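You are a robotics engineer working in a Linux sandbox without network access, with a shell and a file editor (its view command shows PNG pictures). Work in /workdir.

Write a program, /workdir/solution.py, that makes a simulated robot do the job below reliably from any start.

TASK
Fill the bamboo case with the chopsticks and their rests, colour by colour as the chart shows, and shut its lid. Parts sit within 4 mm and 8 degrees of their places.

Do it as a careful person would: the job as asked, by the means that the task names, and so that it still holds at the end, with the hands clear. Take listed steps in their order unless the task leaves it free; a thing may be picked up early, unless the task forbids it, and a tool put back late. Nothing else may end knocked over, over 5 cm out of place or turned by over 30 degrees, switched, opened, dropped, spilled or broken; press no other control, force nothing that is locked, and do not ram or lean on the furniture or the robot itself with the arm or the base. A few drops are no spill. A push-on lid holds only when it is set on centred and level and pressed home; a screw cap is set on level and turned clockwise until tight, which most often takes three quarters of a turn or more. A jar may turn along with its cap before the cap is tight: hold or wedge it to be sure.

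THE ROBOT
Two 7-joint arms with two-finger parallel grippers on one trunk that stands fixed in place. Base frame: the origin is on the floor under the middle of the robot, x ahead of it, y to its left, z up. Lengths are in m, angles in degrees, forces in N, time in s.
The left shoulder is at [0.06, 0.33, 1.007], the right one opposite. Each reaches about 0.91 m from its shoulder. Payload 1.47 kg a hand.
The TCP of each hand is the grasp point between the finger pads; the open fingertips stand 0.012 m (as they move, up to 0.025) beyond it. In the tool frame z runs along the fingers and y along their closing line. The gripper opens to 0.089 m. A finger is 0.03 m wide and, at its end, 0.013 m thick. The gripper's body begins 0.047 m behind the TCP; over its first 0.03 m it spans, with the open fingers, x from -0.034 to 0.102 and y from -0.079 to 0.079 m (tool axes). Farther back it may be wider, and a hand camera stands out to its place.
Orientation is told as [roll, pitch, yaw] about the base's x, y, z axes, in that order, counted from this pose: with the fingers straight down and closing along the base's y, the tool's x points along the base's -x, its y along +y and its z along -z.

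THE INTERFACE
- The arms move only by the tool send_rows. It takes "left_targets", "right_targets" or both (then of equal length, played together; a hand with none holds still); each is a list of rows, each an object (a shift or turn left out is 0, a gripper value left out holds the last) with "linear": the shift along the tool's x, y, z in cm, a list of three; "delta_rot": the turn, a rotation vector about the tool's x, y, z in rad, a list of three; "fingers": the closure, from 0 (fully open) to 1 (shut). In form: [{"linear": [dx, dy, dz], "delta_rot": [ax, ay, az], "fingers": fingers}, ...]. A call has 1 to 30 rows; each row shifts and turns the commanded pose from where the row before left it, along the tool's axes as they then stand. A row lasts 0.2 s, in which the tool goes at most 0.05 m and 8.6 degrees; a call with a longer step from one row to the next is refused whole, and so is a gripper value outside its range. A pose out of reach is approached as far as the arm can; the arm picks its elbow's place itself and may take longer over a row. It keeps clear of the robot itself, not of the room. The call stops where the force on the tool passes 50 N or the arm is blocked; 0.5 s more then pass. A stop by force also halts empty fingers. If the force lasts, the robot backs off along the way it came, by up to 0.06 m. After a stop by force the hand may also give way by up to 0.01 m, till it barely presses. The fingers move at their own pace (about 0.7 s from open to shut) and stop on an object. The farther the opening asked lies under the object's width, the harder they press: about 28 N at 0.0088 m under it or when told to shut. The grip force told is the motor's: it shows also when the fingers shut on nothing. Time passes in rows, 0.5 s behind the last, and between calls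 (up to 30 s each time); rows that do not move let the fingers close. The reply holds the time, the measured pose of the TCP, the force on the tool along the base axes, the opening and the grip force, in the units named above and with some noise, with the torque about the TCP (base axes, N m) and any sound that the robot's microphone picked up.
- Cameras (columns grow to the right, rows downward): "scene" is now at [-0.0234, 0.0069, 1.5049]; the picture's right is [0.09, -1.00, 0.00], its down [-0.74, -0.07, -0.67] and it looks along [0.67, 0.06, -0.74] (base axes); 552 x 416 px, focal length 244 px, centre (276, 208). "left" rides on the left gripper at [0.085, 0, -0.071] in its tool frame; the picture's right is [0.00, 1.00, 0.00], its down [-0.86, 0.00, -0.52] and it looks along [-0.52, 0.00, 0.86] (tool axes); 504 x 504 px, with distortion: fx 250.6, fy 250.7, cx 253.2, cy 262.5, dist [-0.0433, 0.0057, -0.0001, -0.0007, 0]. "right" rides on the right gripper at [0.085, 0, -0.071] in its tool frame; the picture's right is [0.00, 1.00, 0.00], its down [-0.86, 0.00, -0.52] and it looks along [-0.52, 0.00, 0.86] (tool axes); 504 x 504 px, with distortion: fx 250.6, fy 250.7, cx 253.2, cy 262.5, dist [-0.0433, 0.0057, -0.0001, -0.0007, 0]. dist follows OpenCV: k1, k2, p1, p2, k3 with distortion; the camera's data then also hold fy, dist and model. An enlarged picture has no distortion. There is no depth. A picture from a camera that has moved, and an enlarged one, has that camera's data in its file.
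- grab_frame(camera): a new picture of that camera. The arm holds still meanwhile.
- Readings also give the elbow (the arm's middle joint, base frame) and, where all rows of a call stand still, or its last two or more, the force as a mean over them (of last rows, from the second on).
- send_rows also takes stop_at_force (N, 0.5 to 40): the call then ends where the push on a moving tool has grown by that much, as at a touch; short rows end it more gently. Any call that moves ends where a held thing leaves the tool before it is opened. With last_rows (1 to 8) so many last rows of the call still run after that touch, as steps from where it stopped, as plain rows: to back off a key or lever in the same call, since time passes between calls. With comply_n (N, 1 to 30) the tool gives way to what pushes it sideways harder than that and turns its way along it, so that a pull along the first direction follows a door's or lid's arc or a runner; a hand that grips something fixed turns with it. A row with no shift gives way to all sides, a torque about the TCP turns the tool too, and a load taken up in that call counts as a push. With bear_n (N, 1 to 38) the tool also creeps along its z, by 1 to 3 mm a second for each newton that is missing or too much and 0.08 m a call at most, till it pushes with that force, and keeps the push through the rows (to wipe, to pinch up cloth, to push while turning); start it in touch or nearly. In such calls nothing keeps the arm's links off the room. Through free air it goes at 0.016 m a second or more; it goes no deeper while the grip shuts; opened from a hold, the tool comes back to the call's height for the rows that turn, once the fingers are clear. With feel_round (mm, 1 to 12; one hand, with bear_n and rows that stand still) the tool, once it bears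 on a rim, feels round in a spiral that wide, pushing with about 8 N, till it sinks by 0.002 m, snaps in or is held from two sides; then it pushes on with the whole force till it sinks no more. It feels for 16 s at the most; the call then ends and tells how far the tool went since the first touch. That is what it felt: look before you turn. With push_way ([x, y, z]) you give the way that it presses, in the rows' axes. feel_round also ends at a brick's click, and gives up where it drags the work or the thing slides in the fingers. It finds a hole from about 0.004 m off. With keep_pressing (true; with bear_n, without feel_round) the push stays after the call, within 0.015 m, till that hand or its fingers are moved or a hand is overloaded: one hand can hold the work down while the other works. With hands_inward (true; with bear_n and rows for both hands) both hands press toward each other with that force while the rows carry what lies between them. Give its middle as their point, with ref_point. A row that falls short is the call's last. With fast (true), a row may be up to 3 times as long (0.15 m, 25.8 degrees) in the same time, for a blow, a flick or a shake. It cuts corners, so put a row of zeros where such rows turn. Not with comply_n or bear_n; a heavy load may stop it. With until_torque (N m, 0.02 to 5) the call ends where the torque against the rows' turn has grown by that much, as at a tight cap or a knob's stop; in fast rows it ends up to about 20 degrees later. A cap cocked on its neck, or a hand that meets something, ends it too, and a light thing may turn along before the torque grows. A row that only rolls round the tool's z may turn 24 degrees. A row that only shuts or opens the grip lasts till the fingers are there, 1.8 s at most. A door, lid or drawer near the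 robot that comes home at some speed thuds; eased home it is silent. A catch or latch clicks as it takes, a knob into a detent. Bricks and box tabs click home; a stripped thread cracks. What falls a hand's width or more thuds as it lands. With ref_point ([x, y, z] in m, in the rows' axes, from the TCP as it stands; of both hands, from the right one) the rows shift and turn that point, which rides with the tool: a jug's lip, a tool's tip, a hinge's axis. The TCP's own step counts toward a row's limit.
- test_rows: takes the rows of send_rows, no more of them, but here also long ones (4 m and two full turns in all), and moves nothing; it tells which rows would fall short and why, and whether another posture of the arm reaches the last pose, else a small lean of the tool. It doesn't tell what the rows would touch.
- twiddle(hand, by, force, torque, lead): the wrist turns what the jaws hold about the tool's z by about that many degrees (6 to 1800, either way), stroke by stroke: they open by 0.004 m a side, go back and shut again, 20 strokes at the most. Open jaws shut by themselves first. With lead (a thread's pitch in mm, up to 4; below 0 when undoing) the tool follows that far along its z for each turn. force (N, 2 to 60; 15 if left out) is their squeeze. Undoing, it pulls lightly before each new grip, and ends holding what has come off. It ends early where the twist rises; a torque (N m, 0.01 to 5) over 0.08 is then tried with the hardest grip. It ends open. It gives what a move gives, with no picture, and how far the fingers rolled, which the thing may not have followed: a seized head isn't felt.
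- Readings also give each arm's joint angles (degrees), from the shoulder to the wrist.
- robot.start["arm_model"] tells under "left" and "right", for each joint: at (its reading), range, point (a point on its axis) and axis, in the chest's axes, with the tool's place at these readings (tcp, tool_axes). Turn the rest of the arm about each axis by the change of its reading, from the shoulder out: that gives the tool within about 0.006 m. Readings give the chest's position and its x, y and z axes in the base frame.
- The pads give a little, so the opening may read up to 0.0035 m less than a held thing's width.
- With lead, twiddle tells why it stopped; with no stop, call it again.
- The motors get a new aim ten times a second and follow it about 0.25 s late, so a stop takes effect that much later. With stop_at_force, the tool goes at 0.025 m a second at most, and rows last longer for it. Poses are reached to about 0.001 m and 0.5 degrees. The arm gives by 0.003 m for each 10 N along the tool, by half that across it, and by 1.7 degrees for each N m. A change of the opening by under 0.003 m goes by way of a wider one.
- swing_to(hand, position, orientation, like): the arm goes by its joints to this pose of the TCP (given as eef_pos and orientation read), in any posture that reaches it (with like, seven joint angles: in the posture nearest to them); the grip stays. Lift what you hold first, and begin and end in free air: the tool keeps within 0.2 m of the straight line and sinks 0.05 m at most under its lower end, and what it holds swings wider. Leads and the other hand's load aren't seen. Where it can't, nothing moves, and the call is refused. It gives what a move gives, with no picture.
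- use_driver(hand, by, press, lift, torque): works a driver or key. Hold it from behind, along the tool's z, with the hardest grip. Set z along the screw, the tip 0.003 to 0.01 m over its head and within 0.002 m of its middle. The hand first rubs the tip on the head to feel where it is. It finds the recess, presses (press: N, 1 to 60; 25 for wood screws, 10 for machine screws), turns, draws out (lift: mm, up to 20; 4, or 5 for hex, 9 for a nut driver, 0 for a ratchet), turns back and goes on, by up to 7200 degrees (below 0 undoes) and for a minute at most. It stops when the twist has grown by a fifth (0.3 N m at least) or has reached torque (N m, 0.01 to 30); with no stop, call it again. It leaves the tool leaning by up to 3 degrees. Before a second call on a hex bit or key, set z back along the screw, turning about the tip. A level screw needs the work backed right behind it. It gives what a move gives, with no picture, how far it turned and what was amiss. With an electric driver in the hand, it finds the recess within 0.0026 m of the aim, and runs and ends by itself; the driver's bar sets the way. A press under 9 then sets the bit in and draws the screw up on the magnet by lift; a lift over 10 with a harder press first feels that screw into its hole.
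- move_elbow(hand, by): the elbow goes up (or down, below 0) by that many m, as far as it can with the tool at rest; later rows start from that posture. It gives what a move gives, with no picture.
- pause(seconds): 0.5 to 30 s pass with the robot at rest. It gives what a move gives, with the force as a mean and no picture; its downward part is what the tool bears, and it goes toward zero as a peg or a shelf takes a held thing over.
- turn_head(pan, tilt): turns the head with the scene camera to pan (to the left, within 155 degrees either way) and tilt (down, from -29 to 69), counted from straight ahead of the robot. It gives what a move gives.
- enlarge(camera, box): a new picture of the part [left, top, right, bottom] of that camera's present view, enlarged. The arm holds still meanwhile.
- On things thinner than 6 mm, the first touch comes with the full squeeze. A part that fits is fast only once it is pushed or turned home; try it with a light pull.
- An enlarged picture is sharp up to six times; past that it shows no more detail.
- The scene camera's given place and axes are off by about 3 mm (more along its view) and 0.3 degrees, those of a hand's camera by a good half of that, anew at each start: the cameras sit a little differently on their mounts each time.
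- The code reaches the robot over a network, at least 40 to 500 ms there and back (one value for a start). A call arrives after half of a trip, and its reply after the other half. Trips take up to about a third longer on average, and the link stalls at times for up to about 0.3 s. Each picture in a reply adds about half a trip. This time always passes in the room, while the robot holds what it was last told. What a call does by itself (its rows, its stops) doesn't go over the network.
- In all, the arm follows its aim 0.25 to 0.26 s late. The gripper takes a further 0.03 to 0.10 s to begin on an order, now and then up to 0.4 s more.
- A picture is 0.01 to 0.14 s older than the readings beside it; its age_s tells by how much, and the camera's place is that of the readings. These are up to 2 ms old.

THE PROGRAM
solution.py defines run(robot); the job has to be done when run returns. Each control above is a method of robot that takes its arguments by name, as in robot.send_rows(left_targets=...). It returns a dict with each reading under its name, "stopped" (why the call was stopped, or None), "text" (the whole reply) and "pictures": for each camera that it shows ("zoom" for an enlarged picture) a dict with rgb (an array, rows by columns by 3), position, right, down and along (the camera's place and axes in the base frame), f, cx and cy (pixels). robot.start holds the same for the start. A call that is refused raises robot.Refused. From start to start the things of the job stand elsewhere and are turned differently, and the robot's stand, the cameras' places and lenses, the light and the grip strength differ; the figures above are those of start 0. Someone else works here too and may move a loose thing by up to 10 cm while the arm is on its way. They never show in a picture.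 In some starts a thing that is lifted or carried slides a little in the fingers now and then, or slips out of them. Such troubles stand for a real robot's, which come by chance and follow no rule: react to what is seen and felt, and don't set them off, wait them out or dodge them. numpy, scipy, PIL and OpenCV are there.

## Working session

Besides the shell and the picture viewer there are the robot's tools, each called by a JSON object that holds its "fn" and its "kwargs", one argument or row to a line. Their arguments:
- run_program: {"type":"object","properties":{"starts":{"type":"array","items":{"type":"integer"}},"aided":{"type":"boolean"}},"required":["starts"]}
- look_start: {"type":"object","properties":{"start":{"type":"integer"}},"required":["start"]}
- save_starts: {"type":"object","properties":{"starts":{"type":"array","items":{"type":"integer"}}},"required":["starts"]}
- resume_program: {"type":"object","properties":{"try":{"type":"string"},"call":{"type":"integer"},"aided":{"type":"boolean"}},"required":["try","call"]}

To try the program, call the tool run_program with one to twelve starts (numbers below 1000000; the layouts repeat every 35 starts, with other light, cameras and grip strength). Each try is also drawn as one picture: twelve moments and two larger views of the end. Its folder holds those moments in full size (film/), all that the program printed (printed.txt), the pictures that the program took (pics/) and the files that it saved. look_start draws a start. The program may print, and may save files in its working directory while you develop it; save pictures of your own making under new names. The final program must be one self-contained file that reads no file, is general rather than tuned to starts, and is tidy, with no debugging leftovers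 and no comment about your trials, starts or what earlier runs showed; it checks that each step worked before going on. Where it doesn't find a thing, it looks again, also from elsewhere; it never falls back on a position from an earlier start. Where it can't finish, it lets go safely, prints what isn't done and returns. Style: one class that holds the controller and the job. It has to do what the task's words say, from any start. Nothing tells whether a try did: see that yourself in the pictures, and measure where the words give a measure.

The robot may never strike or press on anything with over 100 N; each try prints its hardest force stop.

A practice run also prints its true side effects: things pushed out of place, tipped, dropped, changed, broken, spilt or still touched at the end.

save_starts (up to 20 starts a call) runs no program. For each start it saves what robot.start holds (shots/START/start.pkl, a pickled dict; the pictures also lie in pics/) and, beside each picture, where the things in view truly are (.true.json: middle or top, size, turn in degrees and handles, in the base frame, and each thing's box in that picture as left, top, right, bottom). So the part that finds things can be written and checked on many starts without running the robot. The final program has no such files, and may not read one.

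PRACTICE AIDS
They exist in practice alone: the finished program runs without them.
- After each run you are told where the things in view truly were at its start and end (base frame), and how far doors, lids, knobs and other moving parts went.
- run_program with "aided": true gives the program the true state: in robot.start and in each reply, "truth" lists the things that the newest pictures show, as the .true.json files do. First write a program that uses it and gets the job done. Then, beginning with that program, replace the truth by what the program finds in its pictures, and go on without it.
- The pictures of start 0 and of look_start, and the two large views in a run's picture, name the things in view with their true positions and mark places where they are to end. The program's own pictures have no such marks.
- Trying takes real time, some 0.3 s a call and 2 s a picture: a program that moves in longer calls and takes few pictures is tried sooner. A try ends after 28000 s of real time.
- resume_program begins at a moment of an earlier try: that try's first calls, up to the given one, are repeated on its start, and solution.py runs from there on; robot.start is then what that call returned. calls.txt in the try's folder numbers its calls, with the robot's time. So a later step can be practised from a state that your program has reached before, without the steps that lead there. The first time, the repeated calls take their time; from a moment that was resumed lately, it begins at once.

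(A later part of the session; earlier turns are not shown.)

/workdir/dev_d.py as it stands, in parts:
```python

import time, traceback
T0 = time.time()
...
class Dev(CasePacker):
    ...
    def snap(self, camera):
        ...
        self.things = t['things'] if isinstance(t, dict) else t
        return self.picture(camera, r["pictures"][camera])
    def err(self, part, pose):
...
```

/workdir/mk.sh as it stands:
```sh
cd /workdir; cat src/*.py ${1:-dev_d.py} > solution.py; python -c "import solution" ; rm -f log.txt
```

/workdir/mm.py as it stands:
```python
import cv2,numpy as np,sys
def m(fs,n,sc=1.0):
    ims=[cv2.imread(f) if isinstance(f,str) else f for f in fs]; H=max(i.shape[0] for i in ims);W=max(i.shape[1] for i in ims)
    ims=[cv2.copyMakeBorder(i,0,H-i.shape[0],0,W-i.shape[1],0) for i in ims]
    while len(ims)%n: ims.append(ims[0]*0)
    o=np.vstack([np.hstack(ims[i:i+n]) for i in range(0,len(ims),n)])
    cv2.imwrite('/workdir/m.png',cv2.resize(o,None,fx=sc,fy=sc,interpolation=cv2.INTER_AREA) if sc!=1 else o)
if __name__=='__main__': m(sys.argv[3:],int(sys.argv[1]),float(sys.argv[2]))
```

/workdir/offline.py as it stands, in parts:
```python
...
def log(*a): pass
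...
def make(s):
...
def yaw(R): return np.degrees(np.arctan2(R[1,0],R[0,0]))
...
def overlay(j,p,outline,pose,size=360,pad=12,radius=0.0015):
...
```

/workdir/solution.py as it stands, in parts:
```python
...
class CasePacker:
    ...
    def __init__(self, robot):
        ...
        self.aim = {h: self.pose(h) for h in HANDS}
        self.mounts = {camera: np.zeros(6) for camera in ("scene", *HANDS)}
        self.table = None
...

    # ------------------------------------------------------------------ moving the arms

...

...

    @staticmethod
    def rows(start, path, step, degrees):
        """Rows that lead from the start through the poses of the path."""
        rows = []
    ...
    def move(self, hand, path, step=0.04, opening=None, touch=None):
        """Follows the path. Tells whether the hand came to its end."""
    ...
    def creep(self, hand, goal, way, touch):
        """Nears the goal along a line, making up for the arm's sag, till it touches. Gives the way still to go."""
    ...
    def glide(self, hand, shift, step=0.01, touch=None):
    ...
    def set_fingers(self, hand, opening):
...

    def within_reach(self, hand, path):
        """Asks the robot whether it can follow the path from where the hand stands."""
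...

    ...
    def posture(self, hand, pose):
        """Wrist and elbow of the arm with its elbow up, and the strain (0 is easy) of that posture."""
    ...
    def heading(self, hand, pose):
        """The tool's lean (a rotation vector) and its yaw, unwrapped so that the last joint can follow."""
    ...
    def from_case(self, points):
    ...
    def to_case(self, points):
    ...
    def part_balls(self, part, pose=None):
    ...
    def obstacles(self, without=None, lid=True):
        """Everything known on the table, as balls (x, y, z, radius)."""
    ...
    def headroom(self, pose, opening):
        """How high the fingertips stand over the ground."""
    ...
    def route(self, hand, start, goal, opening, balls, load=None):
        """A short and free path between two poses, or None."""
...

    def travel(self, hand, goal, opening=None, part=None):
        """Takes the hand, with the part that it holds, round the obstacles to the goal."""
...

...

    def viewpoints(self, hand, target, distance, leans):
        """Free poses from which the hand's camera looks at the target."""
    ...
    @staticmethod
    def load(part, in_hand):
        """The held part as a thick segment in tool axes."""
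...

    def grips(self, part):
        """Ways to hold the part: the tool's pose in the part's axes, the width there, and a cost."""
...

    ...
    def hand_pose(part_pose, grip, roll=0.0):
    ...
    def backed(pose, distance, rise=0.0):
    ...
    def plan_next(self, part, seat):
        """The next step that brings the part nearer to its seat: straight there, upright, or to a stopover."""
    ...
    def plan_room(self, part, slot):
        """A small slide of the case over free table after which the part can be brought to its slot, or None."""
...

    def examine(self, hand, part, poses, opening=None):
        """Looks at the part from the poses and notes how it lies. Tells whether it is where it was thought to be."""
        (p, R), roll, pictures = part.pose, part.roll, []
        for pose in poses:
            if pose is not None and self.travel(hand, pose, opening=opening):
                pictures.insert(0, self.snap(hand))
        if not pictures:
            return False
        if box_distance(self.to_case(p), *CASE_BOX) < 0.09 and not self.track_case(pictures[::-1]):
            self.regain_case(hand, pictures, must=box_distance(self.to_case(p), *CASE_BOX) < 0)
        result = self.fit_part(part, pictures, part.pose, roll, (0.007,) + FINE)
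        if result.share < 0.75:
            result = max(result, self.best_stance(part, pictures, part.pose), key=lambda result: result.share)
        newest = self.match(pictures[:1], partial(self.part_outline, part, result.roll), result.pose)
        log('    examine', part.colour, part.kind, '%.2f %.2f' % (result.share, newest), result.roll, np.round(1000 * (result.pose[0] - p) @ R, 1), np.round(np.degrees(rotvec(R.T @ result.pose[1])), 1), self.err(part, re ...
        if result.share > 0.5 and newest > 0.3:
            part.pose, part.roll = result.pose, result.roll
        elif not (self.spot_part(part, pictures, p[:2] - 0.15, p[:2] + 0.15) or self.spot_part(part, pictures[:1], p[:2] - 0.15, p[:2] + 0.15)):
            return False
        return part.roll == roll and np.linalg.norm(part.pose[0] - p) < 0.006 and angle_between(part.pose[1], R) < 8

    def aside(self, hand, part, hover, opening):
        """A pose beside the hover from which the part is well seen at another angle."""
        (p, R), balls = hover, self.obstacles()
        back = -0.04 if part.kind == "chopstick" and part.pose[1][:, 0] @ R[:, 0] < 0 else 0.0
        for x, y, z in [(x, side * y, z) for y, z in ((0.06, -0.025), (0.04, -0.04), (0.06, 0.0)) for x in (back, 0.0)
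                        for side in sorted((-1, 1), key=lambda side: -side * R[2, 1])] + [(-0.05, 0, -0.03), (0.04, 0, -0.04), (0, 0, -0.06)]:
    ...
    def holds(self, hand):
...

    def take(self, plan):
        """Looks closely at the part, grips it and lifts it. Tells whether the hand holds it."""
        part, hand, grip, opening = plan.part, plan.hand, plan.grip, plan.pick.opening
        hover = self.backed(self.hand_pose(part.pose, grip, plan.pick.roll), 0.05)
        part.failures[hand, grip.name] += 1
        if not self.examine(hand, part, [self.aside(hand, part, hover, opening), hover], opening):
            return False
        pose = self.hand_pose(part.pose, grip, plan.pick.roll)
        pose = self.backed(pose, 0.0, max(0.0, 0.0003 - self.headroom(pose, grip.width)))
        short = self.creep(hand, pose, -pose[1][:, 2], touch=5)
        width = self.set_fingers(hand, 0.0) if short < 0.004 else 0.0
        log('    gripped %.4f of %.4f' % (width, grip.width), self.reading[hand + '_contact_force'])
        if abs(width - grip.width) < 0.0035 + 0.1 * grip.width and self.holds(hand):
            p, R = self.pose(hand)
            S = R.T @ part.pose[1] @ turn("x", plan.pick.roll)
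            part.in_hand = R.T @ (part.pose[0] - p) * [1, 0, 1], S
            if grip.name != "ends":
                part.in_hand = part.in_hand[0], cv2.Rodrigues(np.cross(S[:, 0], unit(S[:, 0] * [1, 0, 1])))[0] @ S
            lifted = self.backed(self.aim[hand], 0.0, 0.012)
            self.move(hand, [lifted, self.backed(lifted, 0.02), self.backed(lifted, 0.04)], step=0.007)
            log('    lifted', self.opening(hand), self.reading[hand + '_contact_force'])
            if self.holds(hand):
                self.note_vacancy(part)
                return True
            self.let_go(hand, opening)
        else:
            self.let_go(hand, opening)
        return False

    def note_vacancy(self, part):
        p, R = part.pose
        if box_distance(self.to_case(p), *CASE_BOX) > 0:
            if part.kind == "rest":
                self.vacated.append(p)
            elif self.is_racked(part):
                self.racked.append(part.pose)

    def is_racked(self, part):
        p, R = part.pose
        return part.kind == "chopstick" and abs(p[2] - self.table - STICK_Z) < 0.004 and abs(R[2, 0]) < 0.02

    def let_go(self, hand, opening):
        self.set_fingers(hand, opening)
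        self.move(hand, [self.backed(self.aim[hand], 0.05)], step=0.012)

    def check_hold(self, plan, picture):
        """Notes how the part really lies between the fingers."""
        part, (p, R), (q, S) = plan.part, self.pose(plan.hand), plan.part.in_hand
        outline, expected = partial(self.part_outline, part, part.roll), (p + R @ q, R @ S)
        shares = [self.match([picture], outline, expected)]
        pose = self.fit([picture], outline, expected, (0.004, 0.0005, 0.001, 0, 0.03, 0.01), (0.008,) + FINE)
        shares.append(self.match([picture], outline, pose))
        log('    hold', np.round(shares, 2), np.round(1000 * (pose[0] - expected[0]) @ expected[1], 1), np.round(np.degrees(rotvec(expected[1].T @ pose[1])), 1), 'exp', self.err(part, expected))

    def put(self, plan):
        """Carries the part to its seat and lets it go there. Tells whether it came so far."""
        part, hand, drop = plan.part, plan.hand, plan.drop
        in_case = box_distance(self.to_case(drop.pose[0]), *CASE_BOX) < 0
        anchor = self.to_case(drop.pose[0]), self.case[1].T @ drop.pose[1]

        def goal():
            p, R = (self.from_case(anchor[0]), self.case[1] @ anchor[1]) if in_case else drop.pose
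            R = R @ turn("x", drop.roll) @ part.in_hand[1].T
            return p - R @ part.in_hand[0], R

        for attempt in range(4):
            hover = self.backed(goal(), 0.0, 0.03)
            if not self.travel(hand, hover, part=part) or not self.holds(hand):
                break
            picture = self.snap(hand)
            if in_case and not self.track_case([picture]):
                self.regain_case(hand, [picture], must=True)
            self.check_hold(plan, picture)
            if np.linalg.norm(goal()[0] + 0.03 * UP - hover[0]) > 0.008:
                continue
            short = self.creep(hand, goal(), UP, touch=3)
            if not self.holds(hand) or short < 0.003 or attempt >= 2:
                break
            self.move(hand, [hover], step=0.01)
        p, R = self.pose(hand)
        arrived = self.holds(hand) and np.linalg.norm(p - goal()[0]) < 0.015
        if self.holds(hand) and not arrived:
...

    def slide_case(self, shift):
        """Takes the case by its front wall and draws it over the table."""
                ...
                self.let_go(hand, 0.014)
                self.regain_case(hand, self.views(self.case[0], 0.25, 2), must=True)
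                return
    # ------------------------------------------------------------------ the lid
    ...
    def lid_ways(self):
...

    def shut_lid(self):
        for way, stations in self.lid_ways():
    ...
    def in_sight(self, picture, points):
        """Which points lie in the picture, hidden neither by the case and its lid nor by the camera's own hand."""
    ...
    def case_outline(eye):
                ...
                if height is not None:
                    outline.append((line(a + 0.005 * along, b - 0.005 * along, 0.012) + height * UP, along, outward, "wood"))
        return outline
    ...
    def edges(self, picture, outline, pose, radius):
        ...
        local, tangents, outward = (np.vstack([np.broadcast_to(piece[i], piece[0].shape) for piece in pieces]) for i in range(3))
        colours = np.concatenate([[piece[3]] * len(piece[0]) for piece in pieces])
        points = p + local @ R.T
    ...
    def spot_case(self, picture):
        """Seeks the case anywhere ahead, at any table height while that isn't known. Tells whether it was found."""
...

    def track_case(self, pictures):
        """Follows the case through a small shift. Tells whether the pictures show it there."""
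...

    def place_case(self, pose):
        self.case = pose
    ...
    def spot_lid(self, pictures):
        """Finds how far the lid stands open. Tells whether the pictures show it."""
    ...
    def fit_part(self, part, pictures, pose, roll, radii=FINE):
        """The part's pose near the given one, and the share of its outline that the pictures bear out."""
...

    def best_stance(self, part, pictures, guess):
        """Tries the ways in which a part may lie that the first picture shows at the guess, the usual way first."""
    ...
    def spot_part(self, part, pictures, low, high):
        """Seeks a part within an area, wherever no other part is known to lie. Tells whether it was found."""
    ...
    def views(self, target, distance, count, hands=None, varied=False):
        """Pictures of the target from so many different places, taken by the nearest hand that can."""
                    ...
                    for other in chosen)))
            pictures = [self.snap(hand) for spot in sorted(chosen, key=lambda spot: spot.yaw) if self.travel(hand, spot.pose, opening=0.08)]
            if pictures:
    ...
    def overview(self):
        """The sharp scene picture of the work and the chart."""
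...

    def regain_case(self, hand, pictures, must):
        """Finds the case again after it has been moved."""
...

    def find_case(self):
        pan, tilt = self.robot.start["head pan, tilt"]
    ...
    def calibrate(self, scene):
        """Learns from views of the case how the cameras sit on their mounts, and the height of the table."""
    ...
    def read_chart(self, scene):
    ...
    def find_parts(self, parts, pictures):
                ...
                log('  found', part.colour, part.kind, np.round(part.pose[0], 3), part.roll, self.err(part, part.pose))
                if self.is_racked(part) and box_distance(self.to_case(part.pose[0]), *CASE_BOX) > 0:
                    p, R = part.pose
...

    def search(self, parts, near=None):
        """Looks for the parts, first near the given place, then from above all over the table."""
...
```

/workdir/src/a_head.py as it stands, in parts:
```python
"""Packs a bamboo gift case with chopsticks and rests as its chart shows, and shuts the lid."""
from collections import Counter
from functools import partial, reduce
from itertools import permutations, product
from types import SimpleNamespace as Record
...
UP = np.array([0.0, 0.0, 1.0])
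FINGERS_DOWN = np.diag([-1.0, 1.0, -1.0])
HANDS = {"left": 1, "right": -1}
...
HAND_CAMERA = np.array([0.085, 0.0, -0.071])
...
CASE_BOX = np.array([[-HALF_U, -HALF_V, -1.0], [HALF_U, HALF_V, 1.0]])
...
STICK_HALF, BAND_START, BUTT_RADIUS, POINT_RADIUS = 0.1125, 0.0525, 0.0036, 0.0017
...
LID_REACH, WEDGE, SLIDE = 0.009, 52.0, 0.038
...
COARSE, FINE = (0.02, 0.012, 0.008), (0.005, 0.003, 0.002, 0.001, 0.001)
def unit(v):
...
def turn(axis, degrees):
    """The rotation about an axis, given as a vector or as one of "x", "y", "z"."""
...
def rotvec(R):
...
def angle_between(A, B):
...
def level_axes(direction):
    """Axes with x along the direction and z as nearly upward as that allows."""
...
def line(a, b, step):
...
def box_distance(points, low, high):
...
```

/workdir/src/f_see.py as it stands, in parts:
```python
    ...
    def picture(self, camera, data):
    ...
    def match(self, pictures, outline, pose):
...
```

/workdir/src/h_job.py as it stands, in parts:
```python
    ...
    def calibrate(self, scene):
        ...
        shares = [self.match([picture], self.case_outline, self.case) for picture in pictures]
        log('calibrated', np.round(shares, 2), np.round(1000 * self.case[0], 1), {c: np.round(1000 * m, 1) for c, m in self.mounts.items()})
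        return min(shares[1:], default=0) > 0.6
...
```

View /workdir/m.png

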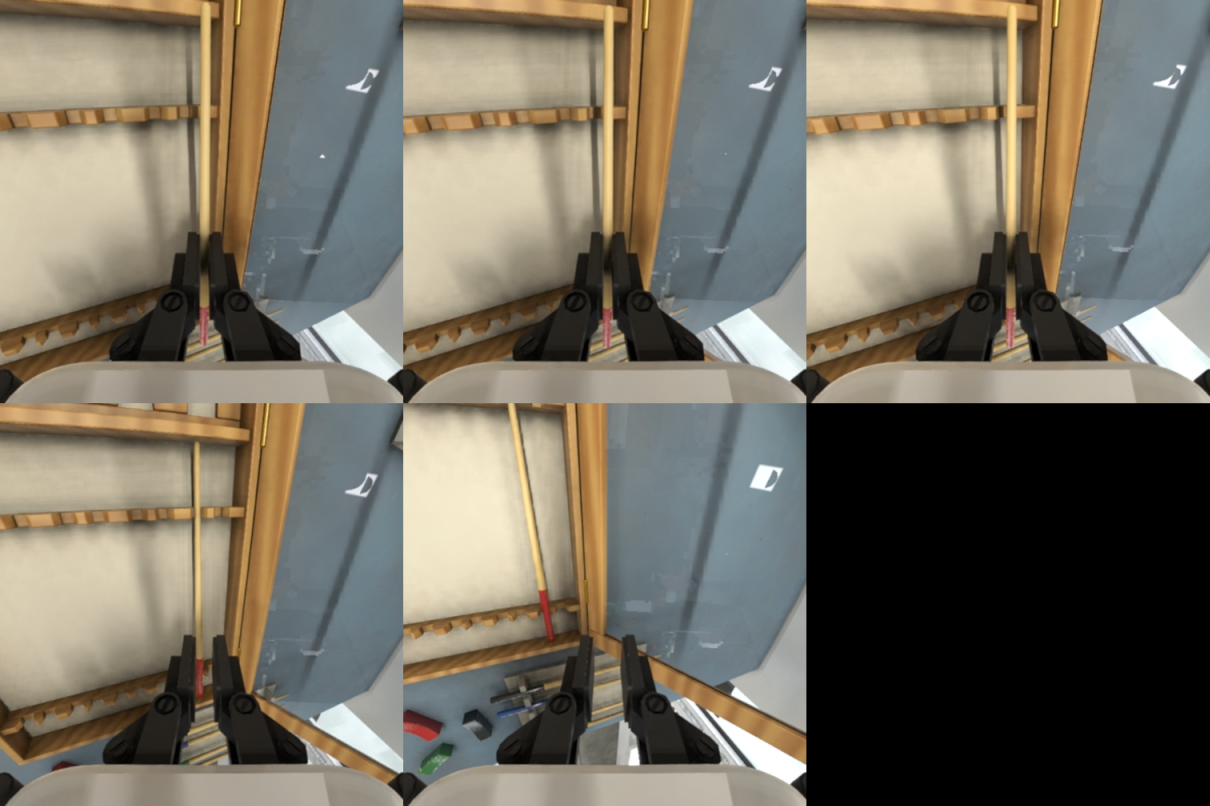

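```bash
cd /workdir && sed -n 45,85p runs/017_start3/calls.txt | cut -c1-260; cat runs/017_start3/pics/058_right.json
```

```text
45 150.8 s grab_frame
46 152.6 s send_rows
47 154.1 s send_rows
48 155.5 s send_rows
49 156.5 s send_rows
50 156.6 s grab_frame
51 158.6 s send_rows
52 160.0 s send_rows
53 161.4 s send_rows
54 162.4 s send_rows
55 162.4 s grab_frame
56 165.4 s send_rows
57 167.0 s send_rows
58 168.3 s send_rows
59 170.1 s send_rows
60 171.1 s send_rows
61 171.2 s grab_frame
62 172.7 s send_rows
63 172.8 s grab_frame
64 181.8 s send_rows
65 181.9 s grab_frame
66 183.3 s send_rows
67 183.4 s grab_frame
68 185.7 s send_rows
69 187.3 s send_rows
70 188.3 s send_rows
71 190.6 s send_rows
72 191.6 s send_rows
73 191.7 s grab_frame
74 193.3 s send_rows
75 195.2 s send_rows
76 196.5 s send_rows
77 198.3 s send_rows
78 199.3 s send_rows
79 199.4 s grab_frame
80 200.9 s send_rows
81 200.9 s grab_frame
82 210.1 s send_rows
83 211.3 s move_elbow
84 216.5 s send_rows
85 216.6 s grab_frame
{"position": [0.6462, 0.1828, 0.8734], "right": [0.9354, 0.0044, 0.3534], "down": [-0.1792, -0.8562, 0.4847], "along": [0.3047, -0.5167, -0.8001], "f": 250.6, "cx": 253.2, "cy": 262.5, "fy": 250.7, "dist": [-0.0433, 0.0057, -0.0001, -0.0007, 0], "model": "radial", "age_s": 0.047}
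```

```bash
cd /workdir && nproc && free -g | head -2 && sed -n 5p runs/017_start3/log.txt | cut -c150-400 && cat > t_hov.py <<'E'
from offline import *
import mm,re
from numpy import array
CAM=np.array([[0,1,0],[-0.8572,0,-0.515],[-0.515,0,0.8572]]).T
def load(j,f,opening=0.006):
    d=json.load(open(f+'.json')); d['rgb']=cv2.imread(f+'.png')[:,:,::-1]
    cam=f.split('_')[-1]; p=j.picture(cam,d)
    R=p.axes@CAM.T; p.hand=((p.eye-R@HAND_CAMERA,R),opening); return p
def setup(run,s):
    j=make(s); L=[l for l in open(run+'/log.txt') if l.startswith('calibrated')][0]
    j.mounts={k:v/1000 for k,v in eval(L[L.index('{'):]).items()}
    c=np.array([float(x) for x in re.findall(r'\] \[(.*?)\] \{',L)[0].split()])/1000
    j.case=(c,j.case[1]); j.table=c[2]; return j
if __name__=='__main__':
    run='runs/017_start3'; j=setup(run,3); ims=[]
    cal=[load(j,f[:-4],0.08) for f in sorted(glob.glob(run+'/pics/0[123]*_[lr]*.png'))[:8]]
    j.case=j.fit(cal,j.case_outline,j.case,(0.002,0.002,0,0,0,0.02),FINE)
    print(j.case[0],yaw(j.case[1]))
    for n in ('058','063','076','081'):
        p=load(j,f'{run}/pics/{n}_right'); print(n,j.match([p],j.case_outline,j.case))
        ims.append(overlay(j,p,j.case_outline,j.case,560))
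    mm.m(ims,2)
E
python t_hov.py
```

```text
2
               total        used        free      shared  buff/cache   available
Mem:               3           0           3           0           0           3
0.8,  1.2, -1. ,  2.3, -0.6,  0.8]), 'right': array([-1.3, -1.2, -1.1,  1.4,  0.6, -0. ])}
[0.59 0.13 0.74] -89.71818856044642
058 0.55
063 0.7857142857142857
076 0.8703703703703703
081 1.0
```

View /workdir/m.png

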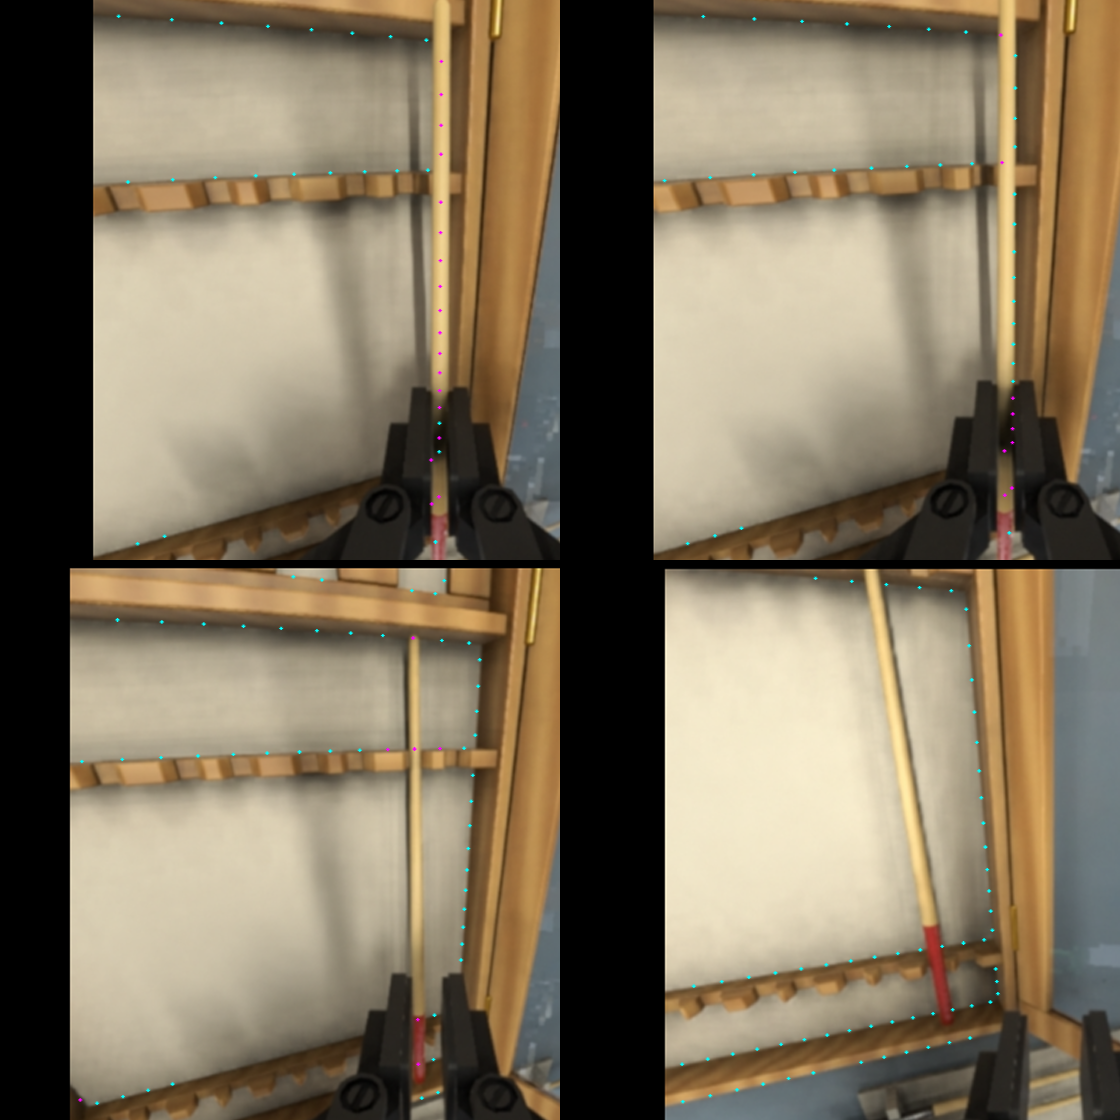

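```bash
cd /workdir && cp -r src src_017 && python - <<'E'
import re
def sub(f,a,b,n=1):
    s=open(f).read(); assert s.count(a)>=1,(f,a); 
    if n==1: assert s.count(a)==1,(f,a,s.count(a))
    open(f,'w').write(s.replace(a,b))
def cut(f,start,end,new):
    s=open(f).read(); i=s.index(start); k=s.index(end,i+1) if end else len(s)
    open(f,'w').write(s[:i]+new+s[k:])
open('ed.py','w').write('''def sub(f,a,b):
    f='/workdir/src/'+[x for x in __import__('os').listdir('/workdir/src') if x.startswith(f)][0]
    s=open(f).read(); assert s.count(a)==1,(f,a,s.count(a)); open(f,'w').write(s.replace(a,b))
def cut(f,start,end,new):
    f='/workdir/src/'+[x for x in __import__('os').listdir('/workdir/src') if x.startswith(f)][0]
    s=open(f).read(); assert s.count(start)==1,(f,start); i=s.index(start); k=s.index(end,i+1) if end else len(s)
    open(f,'w').write(s[:i]+new+s[k:])
''')
from ed import *
# ---- motion
sub('b','''        self.mounts = {camera''','''        self.held = dict.fromkeys(HANDS)
        self.easy_joints = {}
        self.mounts = {camera''') if False else None
sub('a','''        self.mounts = {camera: np.zeros(6)''','''        self.held = dict.fromkeys(HANDS)
        self.easy_joints = {}
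        self.mounts = {camera: np.zeros(6)''') if 'self.mounts' in open('src/a_head.py').read() else sub('b','''        self.mounts = {camera: np.zeros(6)''','''        self.held = dict.fromkeys(HANDS)
        self.easy_joints = {}
        self.mounts = {camera: np.zeros(6)''')
cut('b','    def within_reach(','    # ------','')
cut('b','    def travel(','    def viewpoints(','''    def travel(self, hand, goal, opening=None):
        """Takes the hand, with the part that it holds, round the obstacles to the goal."""
        part = self.held[hand]
        for other in HANDS:
            if other != hand and not np.allclose(goal[0], self.parking(hand)[0]):
                self.park(other)
        opening = None if part else opening
        width = max(opening or 0.0, self.opening(hand))
        for _ in range(2):
            path = self.route(hand, self.aim[hand], goal, width, self.obstacles(without=part), part and self.load(part))
            if path is None: log('    NO ROUTE', hand, self.aim[hand][0], goal[0])
            if path is None or self.move(hand, path, opening=opening):
                return path is not None
            if self.reading["stopped"]:
                break
        return False

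    def parking(self, hand):
        spot = np.array([0.33, self.shoulder[hand][1] + 0.23 * HANDS[hand], self.shoulder[hand][2] + 0.04])
        return spot, turn("z", 180.0) @ FINGERS_DOWN

    def droop(self, hand):
        """How much lower the elbow hangs than the plans take it to."""
        arm = self.posture(hand, self.aim[hand])
        return arm.elbow[2] - self.reading[hand + "_elbow"][2] if arm else 0.0

    def park(self, hand):
        """Takes the hand to the side and brings its arm back to the easy posture."""
        p, _ = goal = self.parking(hand)
        if np.linalg.norm(self.aim[hand][0] - p) < 0.02:
            return
        if not self.travel(hand, goal):
            self.move(hand, [self.backed(self.aim[hand], 0.04, 0.06)], touch=15)
            if not self.travel(hand, goal):
                return
        log('    parked', hand, self.reading[hand + '_joint angles'], '%.3f' % self.droop(hand))
        if not self.held[hand] and abs(np.subtract(self.reading[hand + "_joint angles"], self.easy_joints[hand])).max() > 40:
            with suppress(self.robot.Refused):
                self.reading = self.robot.swing_to(hand=hand, position=p.tolist(), orientation=[0.0, 0.0, 180.0], like=self.easy_joints[hand])
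                self.aim[hand] = self.pose(hand)
                log('    swung', self.reading[hand + '_joint angles'], '%.3f' % self.droop(hand), self.reading['stopped'])

    def unfold(self, hand):
        """The first move: to the side, while the last joint turns toward the middle of its range."""
        (p, R), (q, S) = self.aim[hand], self.parking(hand)
        yaw = self.heading(hand, (p, R))[1]
        joint = HANDS[hand] * self.reading[hand + "_joint angles"][6]
        start = yaw + 360 * round((joint + 180 - yaw) / 360)
        path = [(p + min(1.0, 1.5 * t) * (q - p), turn("z", t * (180 - start)) @ R) for t in np.linspace(0.04, 1, 25)]
        self.move(hand, path + [(q, S)])
        if self.droop(hand) > 0.02:
            self.reading = self.robot.move_elbow(hand=hand, by=float(self.droop(hand)))
        self.easy_joints[hand] = list(self.reading[hand + "_joint angles"])
        log('unfolded', hand, self.easy_joints[hand], '%.3f' % self.droop(hand))

''')
sub('a','from collections import Counter\n','from collections import Counter\nfrom contextlib import suppress\n')
sub('a','from itertools import permutations, product','from itertools import product')
cut('c','    def load(part, in_hand):','    def grips(','''    def load(part):
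        """The held part as a thick segment in tool axes."""
        p, R = part.in_hand
        half, radius = (STICK_HALF, BUTT_RADIUS) if part.kind == "chopstick" else (0.016, 0.012)
        return p - half * R[:, 0], p + half * R[:, 0], radius

''')
# ---- seeing
sub('f','''    @staticmethod
    def case_outline(eye):
        u, v, bar''','''    def case_outline(self, eye):
        """The edges between the case's wood and its lining or the table, save where a part hides them."""
        balls = np.vstack([np.zeros((0, 4))] + [self.part_balls(part)[::2] for part in self.parts if part.pose])
        screens = self.to_case(balls[:, :3]) - eye
        u, v, bar''')
sub('f','''                    outline.append((line(a + 0.005 * along, b - 0.005 * along, 0.012) + height * UP, along, outward, "wood"))''',
'''                    points = line(a + 0.005 * along, b - 0.005 * along, 0.01) + height * UP
                    beside = (screens ** 2).sum(1) - (unit(points - eye) @ screens.T) ** 2
                    outline.append((points[(beside > (balls[:, 3] + 0.003) ** 2).all(1)], along, outward, "wood"))''')
sub('f','''        colours = np.concatenate([[piece[3]] * len(piece[0]) for piece in pieces])''','''        colours = np.array([piece[3] for piece in pieces for _ in piece[0]])''')
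cut('g','    def track_case(','    def place_case(','''    def track_case(self, pictures, radii=FINE[2:], leeway=0.0003):
        """Trims the case's pose. Tells whether the pictures, the last above all, show it there."""
        pose = self.fit(pictures, self.case_outline, self.case, (leeway, leeway, 0, 0, 0, 5 * leeway), radii)
        log('    case', np.round(1000 * self.to_case(pose[0]), 1), '%.2f' % angle_between(pose[1], self.case[1]), '%.2f' % self.match(pictures[-1:], self.case_outline, pose))
        if self.match(pictures[-1:], self.case_outline, pose) < 0.6:
            return False
        self.place_case(pose)
        return True

''')
sub('g','''    def best_stance(''','''    def fit_seat(self, part, pictures, seat):
        """The same for a part that is taken to lie level in its seat."""
        outline = partial(self.part_outline, part, 0)
        leeway = (0.0008, 0.0002, 0, 0, 0, 0.002) if part.kind == "chopstick" else (0.0005, 0.0005, 0, 0, 0, 0.02)
        pose = self.fit(pictures, outline, seat, leeway, FINE[2:])
        return Record(share=self.match(pictures, outline, pose), pose=pose, roll=0)

    def best_stance(''')
# ---- acting
cut('d','    def examine(','    def aside(','''    def examine(self, hand, part, poses, opening=None):
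        """Looks at the part from the poses and notes how it lies. Tells whether it is where it was thought to be."""
        (p, R), roll = part.pose, part.roll
        pictures = [self.snap(hand) for pose in poses if pose is not None and self.travel(hand, pose, opening)][::-1]
        if not pictures:
            return False
        if self.in_case(p) and not self.track_case(pictures[::-1]):
            self.regain_case()
            return False
        result = self.fit_part(part, pictures, part.pose, roll, (0.007,) + FINE)
        if result.share < 0.75:
            result = max(result, self.best_stance(part, pictures, part.pose), key=lambda result: result.share)
        for slot in self.slots:
            if slot.kind == part.kind and np.linalg.norm(self.seat(slot)[0] - p) < 0.007:
                seated = self.fit_seat(part, pictures, self.seat(slot))
                log('    seat %.2f free %.2f' % (seated.share, result.share), np.round(1000 * (seated.pose[0] - self.seat(slot)[0]) @ self.case[1], 1), np.round(1000 * (result.pose[0] - self.seat(slot)[0]) @ self.case[1], 1), np.round(np.degrees(rotvec(self.case[1].T @ result.pose[1])), 1))
                result = seated if seated.share > result.share - 0.1 else result
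        newest = self.match(pictures[:1], partial(self.part_outline, part, result.roll), result.pose)
        log('    examine', part.colour, part.kind, '%.2f %.2f' % (result.share, newest), result.roll, np.round(1000 * (result.pose[0] - p) @ R, 1), np.round(np.degrees(rotvec(R.T @ result.pose[1])), 1), self.err(part, result.pose))
        if result.share > 0.45 and newest > 0.3:
            part.pose, part.roll = result.pose, result.roll
        elif not any(self.spot_part(part, some, p[:2] - 0.15, p[:2] + 0.15) for some in (pictures, pictures[:1])):
            return False
        return part.roll == roll and np.linalg.norm(part.pose[0] - p) < 0.006 and abs(part.pose[1][:, 0] @ R[:, 0]) > 0.99

''')
cut('d','    def take(','    def is_racked(','''    def take(self, plan):
        """Looks closely at the part, grips it and lifts it. Tells whether the hand holds it."""
        part, hand, grip, opening = plan.part, plan.hand, plan.grip, plan.pick.opening
        hover = self.backed(self.hand_pose(part.pose, grip, plan.pick.roll), 0.05)
        part.failures[hand, grip.name] += 1
        facing = part.pose[1][:, 0]
        if not self.examine(hand, part, [self.aside(hand, part, hover, opening), hover], opening):
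            return False
        if part.pose[1][:, 0] @ facing < 0 or np.linalg.norm(self.aim[hand][0] - hover[0]) > 0.01:
            return False
        pose = self.hand_pose(part.pose, grip, plan.pick.roll)
        pose = self.backed(pose, 0.0, max(0.0, 0.0003 - self.headroom(pose, grip.width)))
        short = self.creep(hand, pose, -pose[1][:, 2], touch=5)
        width = self.set_fingers(hand, 0.0) if short < 0.004 else 0.0
        log('    gripped %.4f of %.4f' % (width, grip.width), self.reading[hand + '_contact_force'])
        if abs(width - grip.width) < 0.0035 + 0.1 * grip.width and self.holds(hand):
            p, R = self.pose(hand)
            S = R.T @ part.pose[1] @ turn("x", plan.pick.roll)
            if grip.name != "ends":
                S = cv2.Rodrigues(np.cross(S[:, 0], unit(S[:, 0] * [1, 0, 1])))[0] @ S
            part.in_hand = R.T @ (part.pose[0] - p) * [1, 0, 1], S
            plan.origin, self.held[hand] = self.aim[hand], part
            lifted = self.backed(self.aim[hand], 0.0, 0.012)
            self.move(hand, [lifted, self.backed(lifted, 0.02), self.backed(lifted, 0.04)], step=0.007)
            log('    lifted', self.opening(hand), self.reading[hand + '_contact_force'])
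            if self.holds(hand):
                self.note_vacancy(part)
                return True
        self.let_go(hand, opening)
        return False

    def note_vacancy(self, part):
        if not self.in_case(part.pose[0]):
            if part.kind == "rest":
                self.vacated.append(part.pose[0])
            elif self.is_racked(part):
                self.racked.append(part.pose)

''')
cut('d','    def let_go(','    def slide_case(','''    def let_go(self, hand, opening):
        self.held[hand] = None
        self.set_fingers(hand, opening)
        self.move(hand, [self.backed(self.aim[hand], 0.05)], step=0.012)

    def carried(self, hand):
        """The pose of the part in this hand."""
        (p, R), (q, S) = self.pose(hand), self.held[hand].in_hand
        return p + R @ q, R @ S

    def check_hold(self, hand, picture):
        """Notes whether the part has slid lengthwise between the fingers."""
        part = self.held[hand]
        outline, (p, R) = partial(self.part_outline, part, part.roll), self.carried(hand)
        pose = self.fit([picture], outline, (p, R), (0.004, 0.0005, 0.001, 0, 0.03, 0.01), (0.008,) + FINE)
        slid = (pose[0] - p) @ R[:, 0]
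        log('    hold %.2f %.2f' % (self.match([picture], outline, (p, R)), self.match([picture], outline, pose)), np.round(1000 * (pose[0] - p) @ R, 1), np.round(np.degrees(rotvec(R.T @ pose[1])), 1), 'exp', self.err(part, (p, R)))
        if abs(slid) > 0.002 and self.match([picture], outline, pose) > 0.7:
            q, S = part.in_hand
            part.in_hand = q + slid * S[:, 0], S

    def put(self, plan):
        """Carries the part to its seat and lets it go there. Tells whether it came so far."""
        part, hand, drop = plan.part, plan.hand, plan.drop
        in_case, origin = self.in_case(drop.pose[0]), part.pose
        anchor = self.to_case(drop.pose[0]), self.case[1].T @ drop.pose[1]

        def goal():
            p, R = (self.from_case(anchor[0]), self.case[1] @ anchor[1]) if in_case else drop.pose
            R = R @ turn("x", drop.roll) @ part.in_hand[1].T
            return p - R @ part.in_hand[0], R

        touches = 0
        for _ in range(5):
            hover = self.backed(goal(), 0.0, 0.03)
            if not self.travel(hand, hover) or not self.holds(hand):
                break
            part.pose, picture = self.carried(hand), self.snap(hand)
            self.check_hold(hand, picture)
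            if in_case and not self.track_case([picture]):
                self.regain_case()
            elif np.linalg.norm(goal()[0] + 0.03 * UP - hover[0]) < 0.008:
                touches += 1
                if self.creep(hand, goal(), UP, touch=3) < 0.003 or touches == 2 or not self.holds(hand):
                    break
                self.move(hand, [hover], step=0.01)
        arrived = np.linalg.norm(self.pose(hand)[0] - goal()[0]) < 0.015
        if not arrived and self.holds(hand):
            part.pose = origin
            self.put_back(plan)
        elif not arrived:
            log('    SLIPPED')
            part.pose = self.held[hand] = None
        else:
            p, R = self.carried(hand)
            part.pose = np.r_[p[:2], plan.seat[0][2] if plan.seat else origin[0][2]], level_axes(R[:, 0])
            self.let_go(hand, plan.grip.width + 0.0035)
        return arrived

    def put_back(self, plan):
        """Sets a part that can't be delivered down where it was taken."""
        hand, pose = plan.hand, plan.origin
        log('    PUT BACK')
        if self.travel(hand, self.backed(pose, 0.04, 0.012)):
            self.move(hand, [self.backed(pose, 0.0, 0.012), self.backed(pose, 0.0, 0.001)], step=0.01, touch=3)
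            self.let_go(hand, plan.pick.opening)
        else:
            self.set_down(hand)

    def set_down(self, hand):
        """Lowers what the hand holds till it touches, and lets it go."""
        part = self.held[hand]
        if self.holds(hand):
            self.glide(hand, (self.table - self.carried(hand)[0][2]) * UP, touch=3)
        part.pose = None
        self.let_go(hand, self.opening(hand) + 0.006)

''')
sub('d','''                self.regain_case(hand, self.views(self.case[0], 0.25, 2), must=True)
''','''                self.regain_case()
''')
sub('b','''    @staticmethod
    def lid_point(''','''    def in_case(self, point):
        return box_distance(self.to_case(point), *CASE_BOX) < 0

    @staticmethod
    def lid_point(''')
# ---- lid
cut('e','    def shut_lid(',None,'''    def lower_lid(self, way, stations):
        """Leads the lid down between the fingers, then draws the lower finger from under it."""
        hand, (_, first, opening) = way.hand, stations[0]
        log('lid', way)
        if not self.travel(hand, self.backed(first, 0.045), opening):
            return
        free = self.move(hand, [first], step=0.01, touch=4)
        log('  in', self.reading['stopped'], self.reading[hand + '_contact_force'])
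        for k in range(1, len(stations), 3):
            if free:
                _, poses, openings = zip(*stations[k:k + 3])
                free = self.move(hand, poses, step=0.01, opening=max(openings), touch=10)
                log('  arc %.0f' % stations[k][0], np.round(1000 * (self.pose(hand)[0] - poses[-1][0]), 1), self.reading['stopped'], self.reading[hand + '_contact_force'], self.opening(hand))
        if free:
            out = self.case[1] @ [way.side * np.sin(np.radians(WEDGE)), 0, -np.cos(np.radians(WEDGE))]
            self.glide(hand, 0.014 * out, step=0.0005, touch=5)
            log('  out', self.reading['stopped'], self.reading[hand + '_contact_force'])
        self.move(hand, [self.backed(self.aim[hand], 0.06)], step=0.01)
        self.lid_angle = 0.0 if free else self.lid_angle

    def shut_lid(self):
        for attempt in range(4):
            if self.lid_angle < 1.0:
                return
            choice = next(islice(self.lid_ways(), attempt, None), None) if self.lid_angle > 20 else None
            if choice:
                self.lower_lid(*choice)
            elif self.lid_angle > 20:
                break
            self.regain_case()
        if self.lid_angle >= 1.0:
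            raise RuntimeError("the lid won't shut")

''')
sub('a','from itertools import product','from itertools import islice, product')
# ---- job
sub('h','self.travel(hand, spot.pose, opening=0.08)','self.travel(hand, spot.pose, 0.08)')
cut('h','    def regain_case(','    def find_case(','''    def regain_case(self):
        """Finds the case and its lid anew, from afar and then closely. Gives the pictures."""
        log('    REGAIN CASE')
        before = self.case[0]
        for _ in range(3):
            for hand in HANDS:
                self.park(hand)
            scene = self.overview()
            if self.track_case([scene], FINE, 0.003) or self.spot_case(scene):
                self.spot_lid([scene])
                pictures = [scene] + self.views(self.from_case([0, -0.02, 0.01]), 0.25, 2)
                if self.track_case(pictures, FINE, 0.003):
                    self.spot_lid(pictures)
                    self.home = self.home + self.case[0] - before
                    return pictures
        raise RuntimeError("the case can't be found")

''')
sub('h','''box_distance(self.to_case(part.pose[0]), *CASE_BOX) > 0:''','''not self.in_case(part.pose[0]):''')
cut('h','    def search(',None,'''    def search(self, parts, near):
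        """Looks for lost parts: first near the given place, then for all loose parts all over the table."""
        x, y, _ = self.case[0]
        places = [(x + ahead, y + side) for ahead in (-0.05, -0.2, 0.1) for side in (0.27, -0.27, 0.0)]
        log('  SEARCH', [(part.colour, part.kind) for part in parts if not part.pose], near)
        if self.find_parts(parts, self.views(np.array([*near[:2], self.table]), 0.27, 2)):
            return
        scene = self.regain_case()[0]
        if self.find_parts(parts, [scene]):
            return
        for place in places:
            pictures = self.views(np.array([*place, self.table]), 0.27, 2)
            self.drop_mirages(pictures)
            if self.find_parts(self.loose_parts(), pictures + [scene]):
                return

    def loose_parts(self):
        return [part for part in self.parts if all(slot.part is not part for slot in self.slots)]

    def drop_mirages(self, pictures):
        """Forgets the parts whose places the pictures show empty."""
        for part in self.loose_parts():
            if part.pose and any(self.in_sight(picture, self.part_balls(part)[:, :3] + 0.004 * UP).all() for picture in pictures):
                if self.fit_part(part, pictures, part.pose, part.roll).share < 0.3:
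                    log('  GONE', part.colour, part.kind)
                    part.pose = None

    def survey(self):
        for hand in HANDS:
            self.unfold(hand)
        self.find_case()
        for _ in range(3):
            scene = self.overview()
            self.mounts = {camera: np.zeros(6) for camera in self.mounts}
            if self.track_case([scene], FINE, 0.005) or self.spot_case(scene):
                self.spot_lid([scene])
                if not self.slots:
                    self.read_chart(scene)
                if self.calibrate(scene):
                    break
            for hand in HANDS:
                self.park(hand)
        else:
            raise RuntimeError("the cameras don't agree on where the case is")
        self.home = self.case[0]
        pictures = [scene]
        for side in -0.27, 0.27:
            pictures += self.views(self.case[0] + [-0.02, side, 0], 0.3, 2)
        self.spot_lid(pictures)
        if not self.find_parts(self.parts, pictures):
            self.search(self.parts, self.case[0])

    # ------------------------------------------------------------------ the job

    def is_seated(self, part, slot):
        (p, R), (q, S) = part.pose, self.seat(slot)
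        along, across, height = abs((p - q) @ S)
        slant = R[:, 0] @ S
        if part.kind == "chopstick":
            return along < 0.003 and across < 0.0025 and height < 0.0025 and slant[0] > np.cos(np.radians(1.3))
        return not part.roll and along < 0.003 and across < 0.003 and height < 0.002 and abs(slant[0]) > np.cos(np.radians(6))

    def fill(self, slot):
        """Brings a part of the slot's kind and colour to sit in it."""
        last = None
        for _ in range(10):
            parts = [part for part in self.loose_parts() if (part.kind, part.colour) == (slot.kind, slot.colour)]
            if not all(part.pose for part in parts):
                self.search(parts, self.pose(last.hand)[0] if last else self.case[0])
            parts = [part for part in parts if part.pose]
            for part in parts:
                if self.is_seated(part, slot):
                    slot.part, part.pose = part, self.seat(slot)
                    log('  SEATED')
                    return
            if not parts:
                return
            parts = [part for part in parts if self.in_case(part.pose[0]) or (last and part is last.part)] or parts
            seat = self.seat(slot)
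            plans = [plan for plan in (self.plan_next(part, seat) for part in parts) if plan]
            if not plans:
                shift = self.plan_room(parts[0], slot)
                log('  ROOM', shift)
                if shift is None:
                    return
                self.slide_case(shift)
                continue
            last = plan = max(plans, key=lambda plan: (plan.seat is not seat, plan.cost))
            log(slot.colour, slot.kind, '%.3f' % slot.v, plan.hand, 'cost %.1f' % plan.cost, plan.grip.name, 'pitch %.0f' % np.degrees(np.arcsin(plan.grip.pose[1][0, 2])), 'rolls', plan.pick.roll, plan.drop.roll, 'direct' if plan.seat is seat else 'STOPOVER', 'clock', self.reading['clock'], '%.0f' % (time.time() - T0), 'droop %.3f' % self.droop(plan.hand))
            if self.droop(plan.hand) > 0.03:
                self.park(plan.hand)
            if self.take(plan) and self.put(plan):
                hover = self.aim[plan.hand]
                self.examine(plan.hand, plan.part, [hover, self.aside(plan.hand, plan.part, hover, plan.grip.width + 0.0035)])

    def inspect(self):
        """Looks over the filled case and takes back the slots whose parts aren't seen in them."""
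        pictures = [picture for u in (-0.09, 0.06) for picture in self.views(self.from_case([u, -0.02, 0.01]), 0.22, 2)]
        if not self.track_case(pictures):
            pictures = self.regain_case()
        for slot in self.slots:
            if slot.part: log('  inspect', slot.colour, slot.kind, '%.2f' % self.fit_seat(slot.part, pictures, self.seat(slot)).share, '%.2f' % self.fit_part(slot.part, pictures, self.seat(slot), 0).share, self.err(slot.part, self.seat(slot)))
            if slot.part and self.fit_seat(slot.part, pictures, self.seat(slot)).share < 0.35:
                part, slot.part = slot.part, None
                self.spot_part(part, pictures, self.case[0][:2] - 0.3, self.case[0][:2] + 0.3)

    def pack(self):
        for _ in range(3):
            for slot in self.slots:
                if not slot.part:
                    self.fill(slot)
            self.inspect()
            missing = ["%s %s" % (slot.colour, slot.kind) for slot in self.slots if not slot.part]
            if not missing:
                return
        raise RuntimeError("not in its place: " + ", ".join(missing))

    def do_job(self):
        try:
            self.survey()
            self.pack()
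            self.shut_lid()
            print("Done: the case is packed and its lid is shut.")
        except (RuntimeError, self.robot.Refused) as trouble:
            log('NOT DONE', trouble)
            print("Not done: %s. %d of %d parts are packed and the lid isn't shut."
                  % (trouble, len(self.parts) - len(self.loose_parts()), len(self.parts)))
        for hand in HANDS:
            if self.held[hand]:
                self.set_down(hand)
        for hand in HANDS if self.case else ():
            self.park(hand)

''')
E
python - <<'E'
s=open('/workdir/dev_d.py').read()
s=s.replace('''        return self.picture(camera, r["pictures"][camera])''','''        p = self.picture(camera, r["pictures"][camera])
        pickle.dump(dict(n=self.count, camera=camera, eye=p.eye, hand=p.hand, case=self.case, table=self.table, mounts=dict(self.mounts), lid=self.lid_angle,
                         parts=[(q.kind, q.colour, q.pose, q.roll, q.in_hand if self.held.get(camera) is q else None) for q in self.parts], things=self.things), _DUMP); _DUMP.flush()
        log('      #%d' % self.count); self.count += 1
        return p''').replace("import time, traceback","import time, traceback, pickle\n_DUMP = open('dump.pkl', 'wb')")
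open('/workdir/dev_d.py','w').write(s)
E
sed -i 's/rm -f log.txt/rm -f log.txt dump.pkl/' mk.sh; sh mk.sh; python -m pyflakes solution.py 2>/dev/null | head; grep -n "part=part\|must=" src/*.py; python t_hov.py
```

```text
src/c_plan.py:101:                    best = Record(part=part, hand=hand, grip=grip, pick=picks[index], seat=seat, drop=drop, cost=cost)
src/c_plan.py:118:                return Record(part=part, hand=hand, grip=grip, pick=Record(roll=0, opening=width + 0.008), seat=None, drop=drop, cost=9)
[0.59 0.13 0.74] -89.71717683303321
058 0.5434782608695652
063 0.7872340425531915
076 0.9322033898305084
081 0.9710144927536232
```

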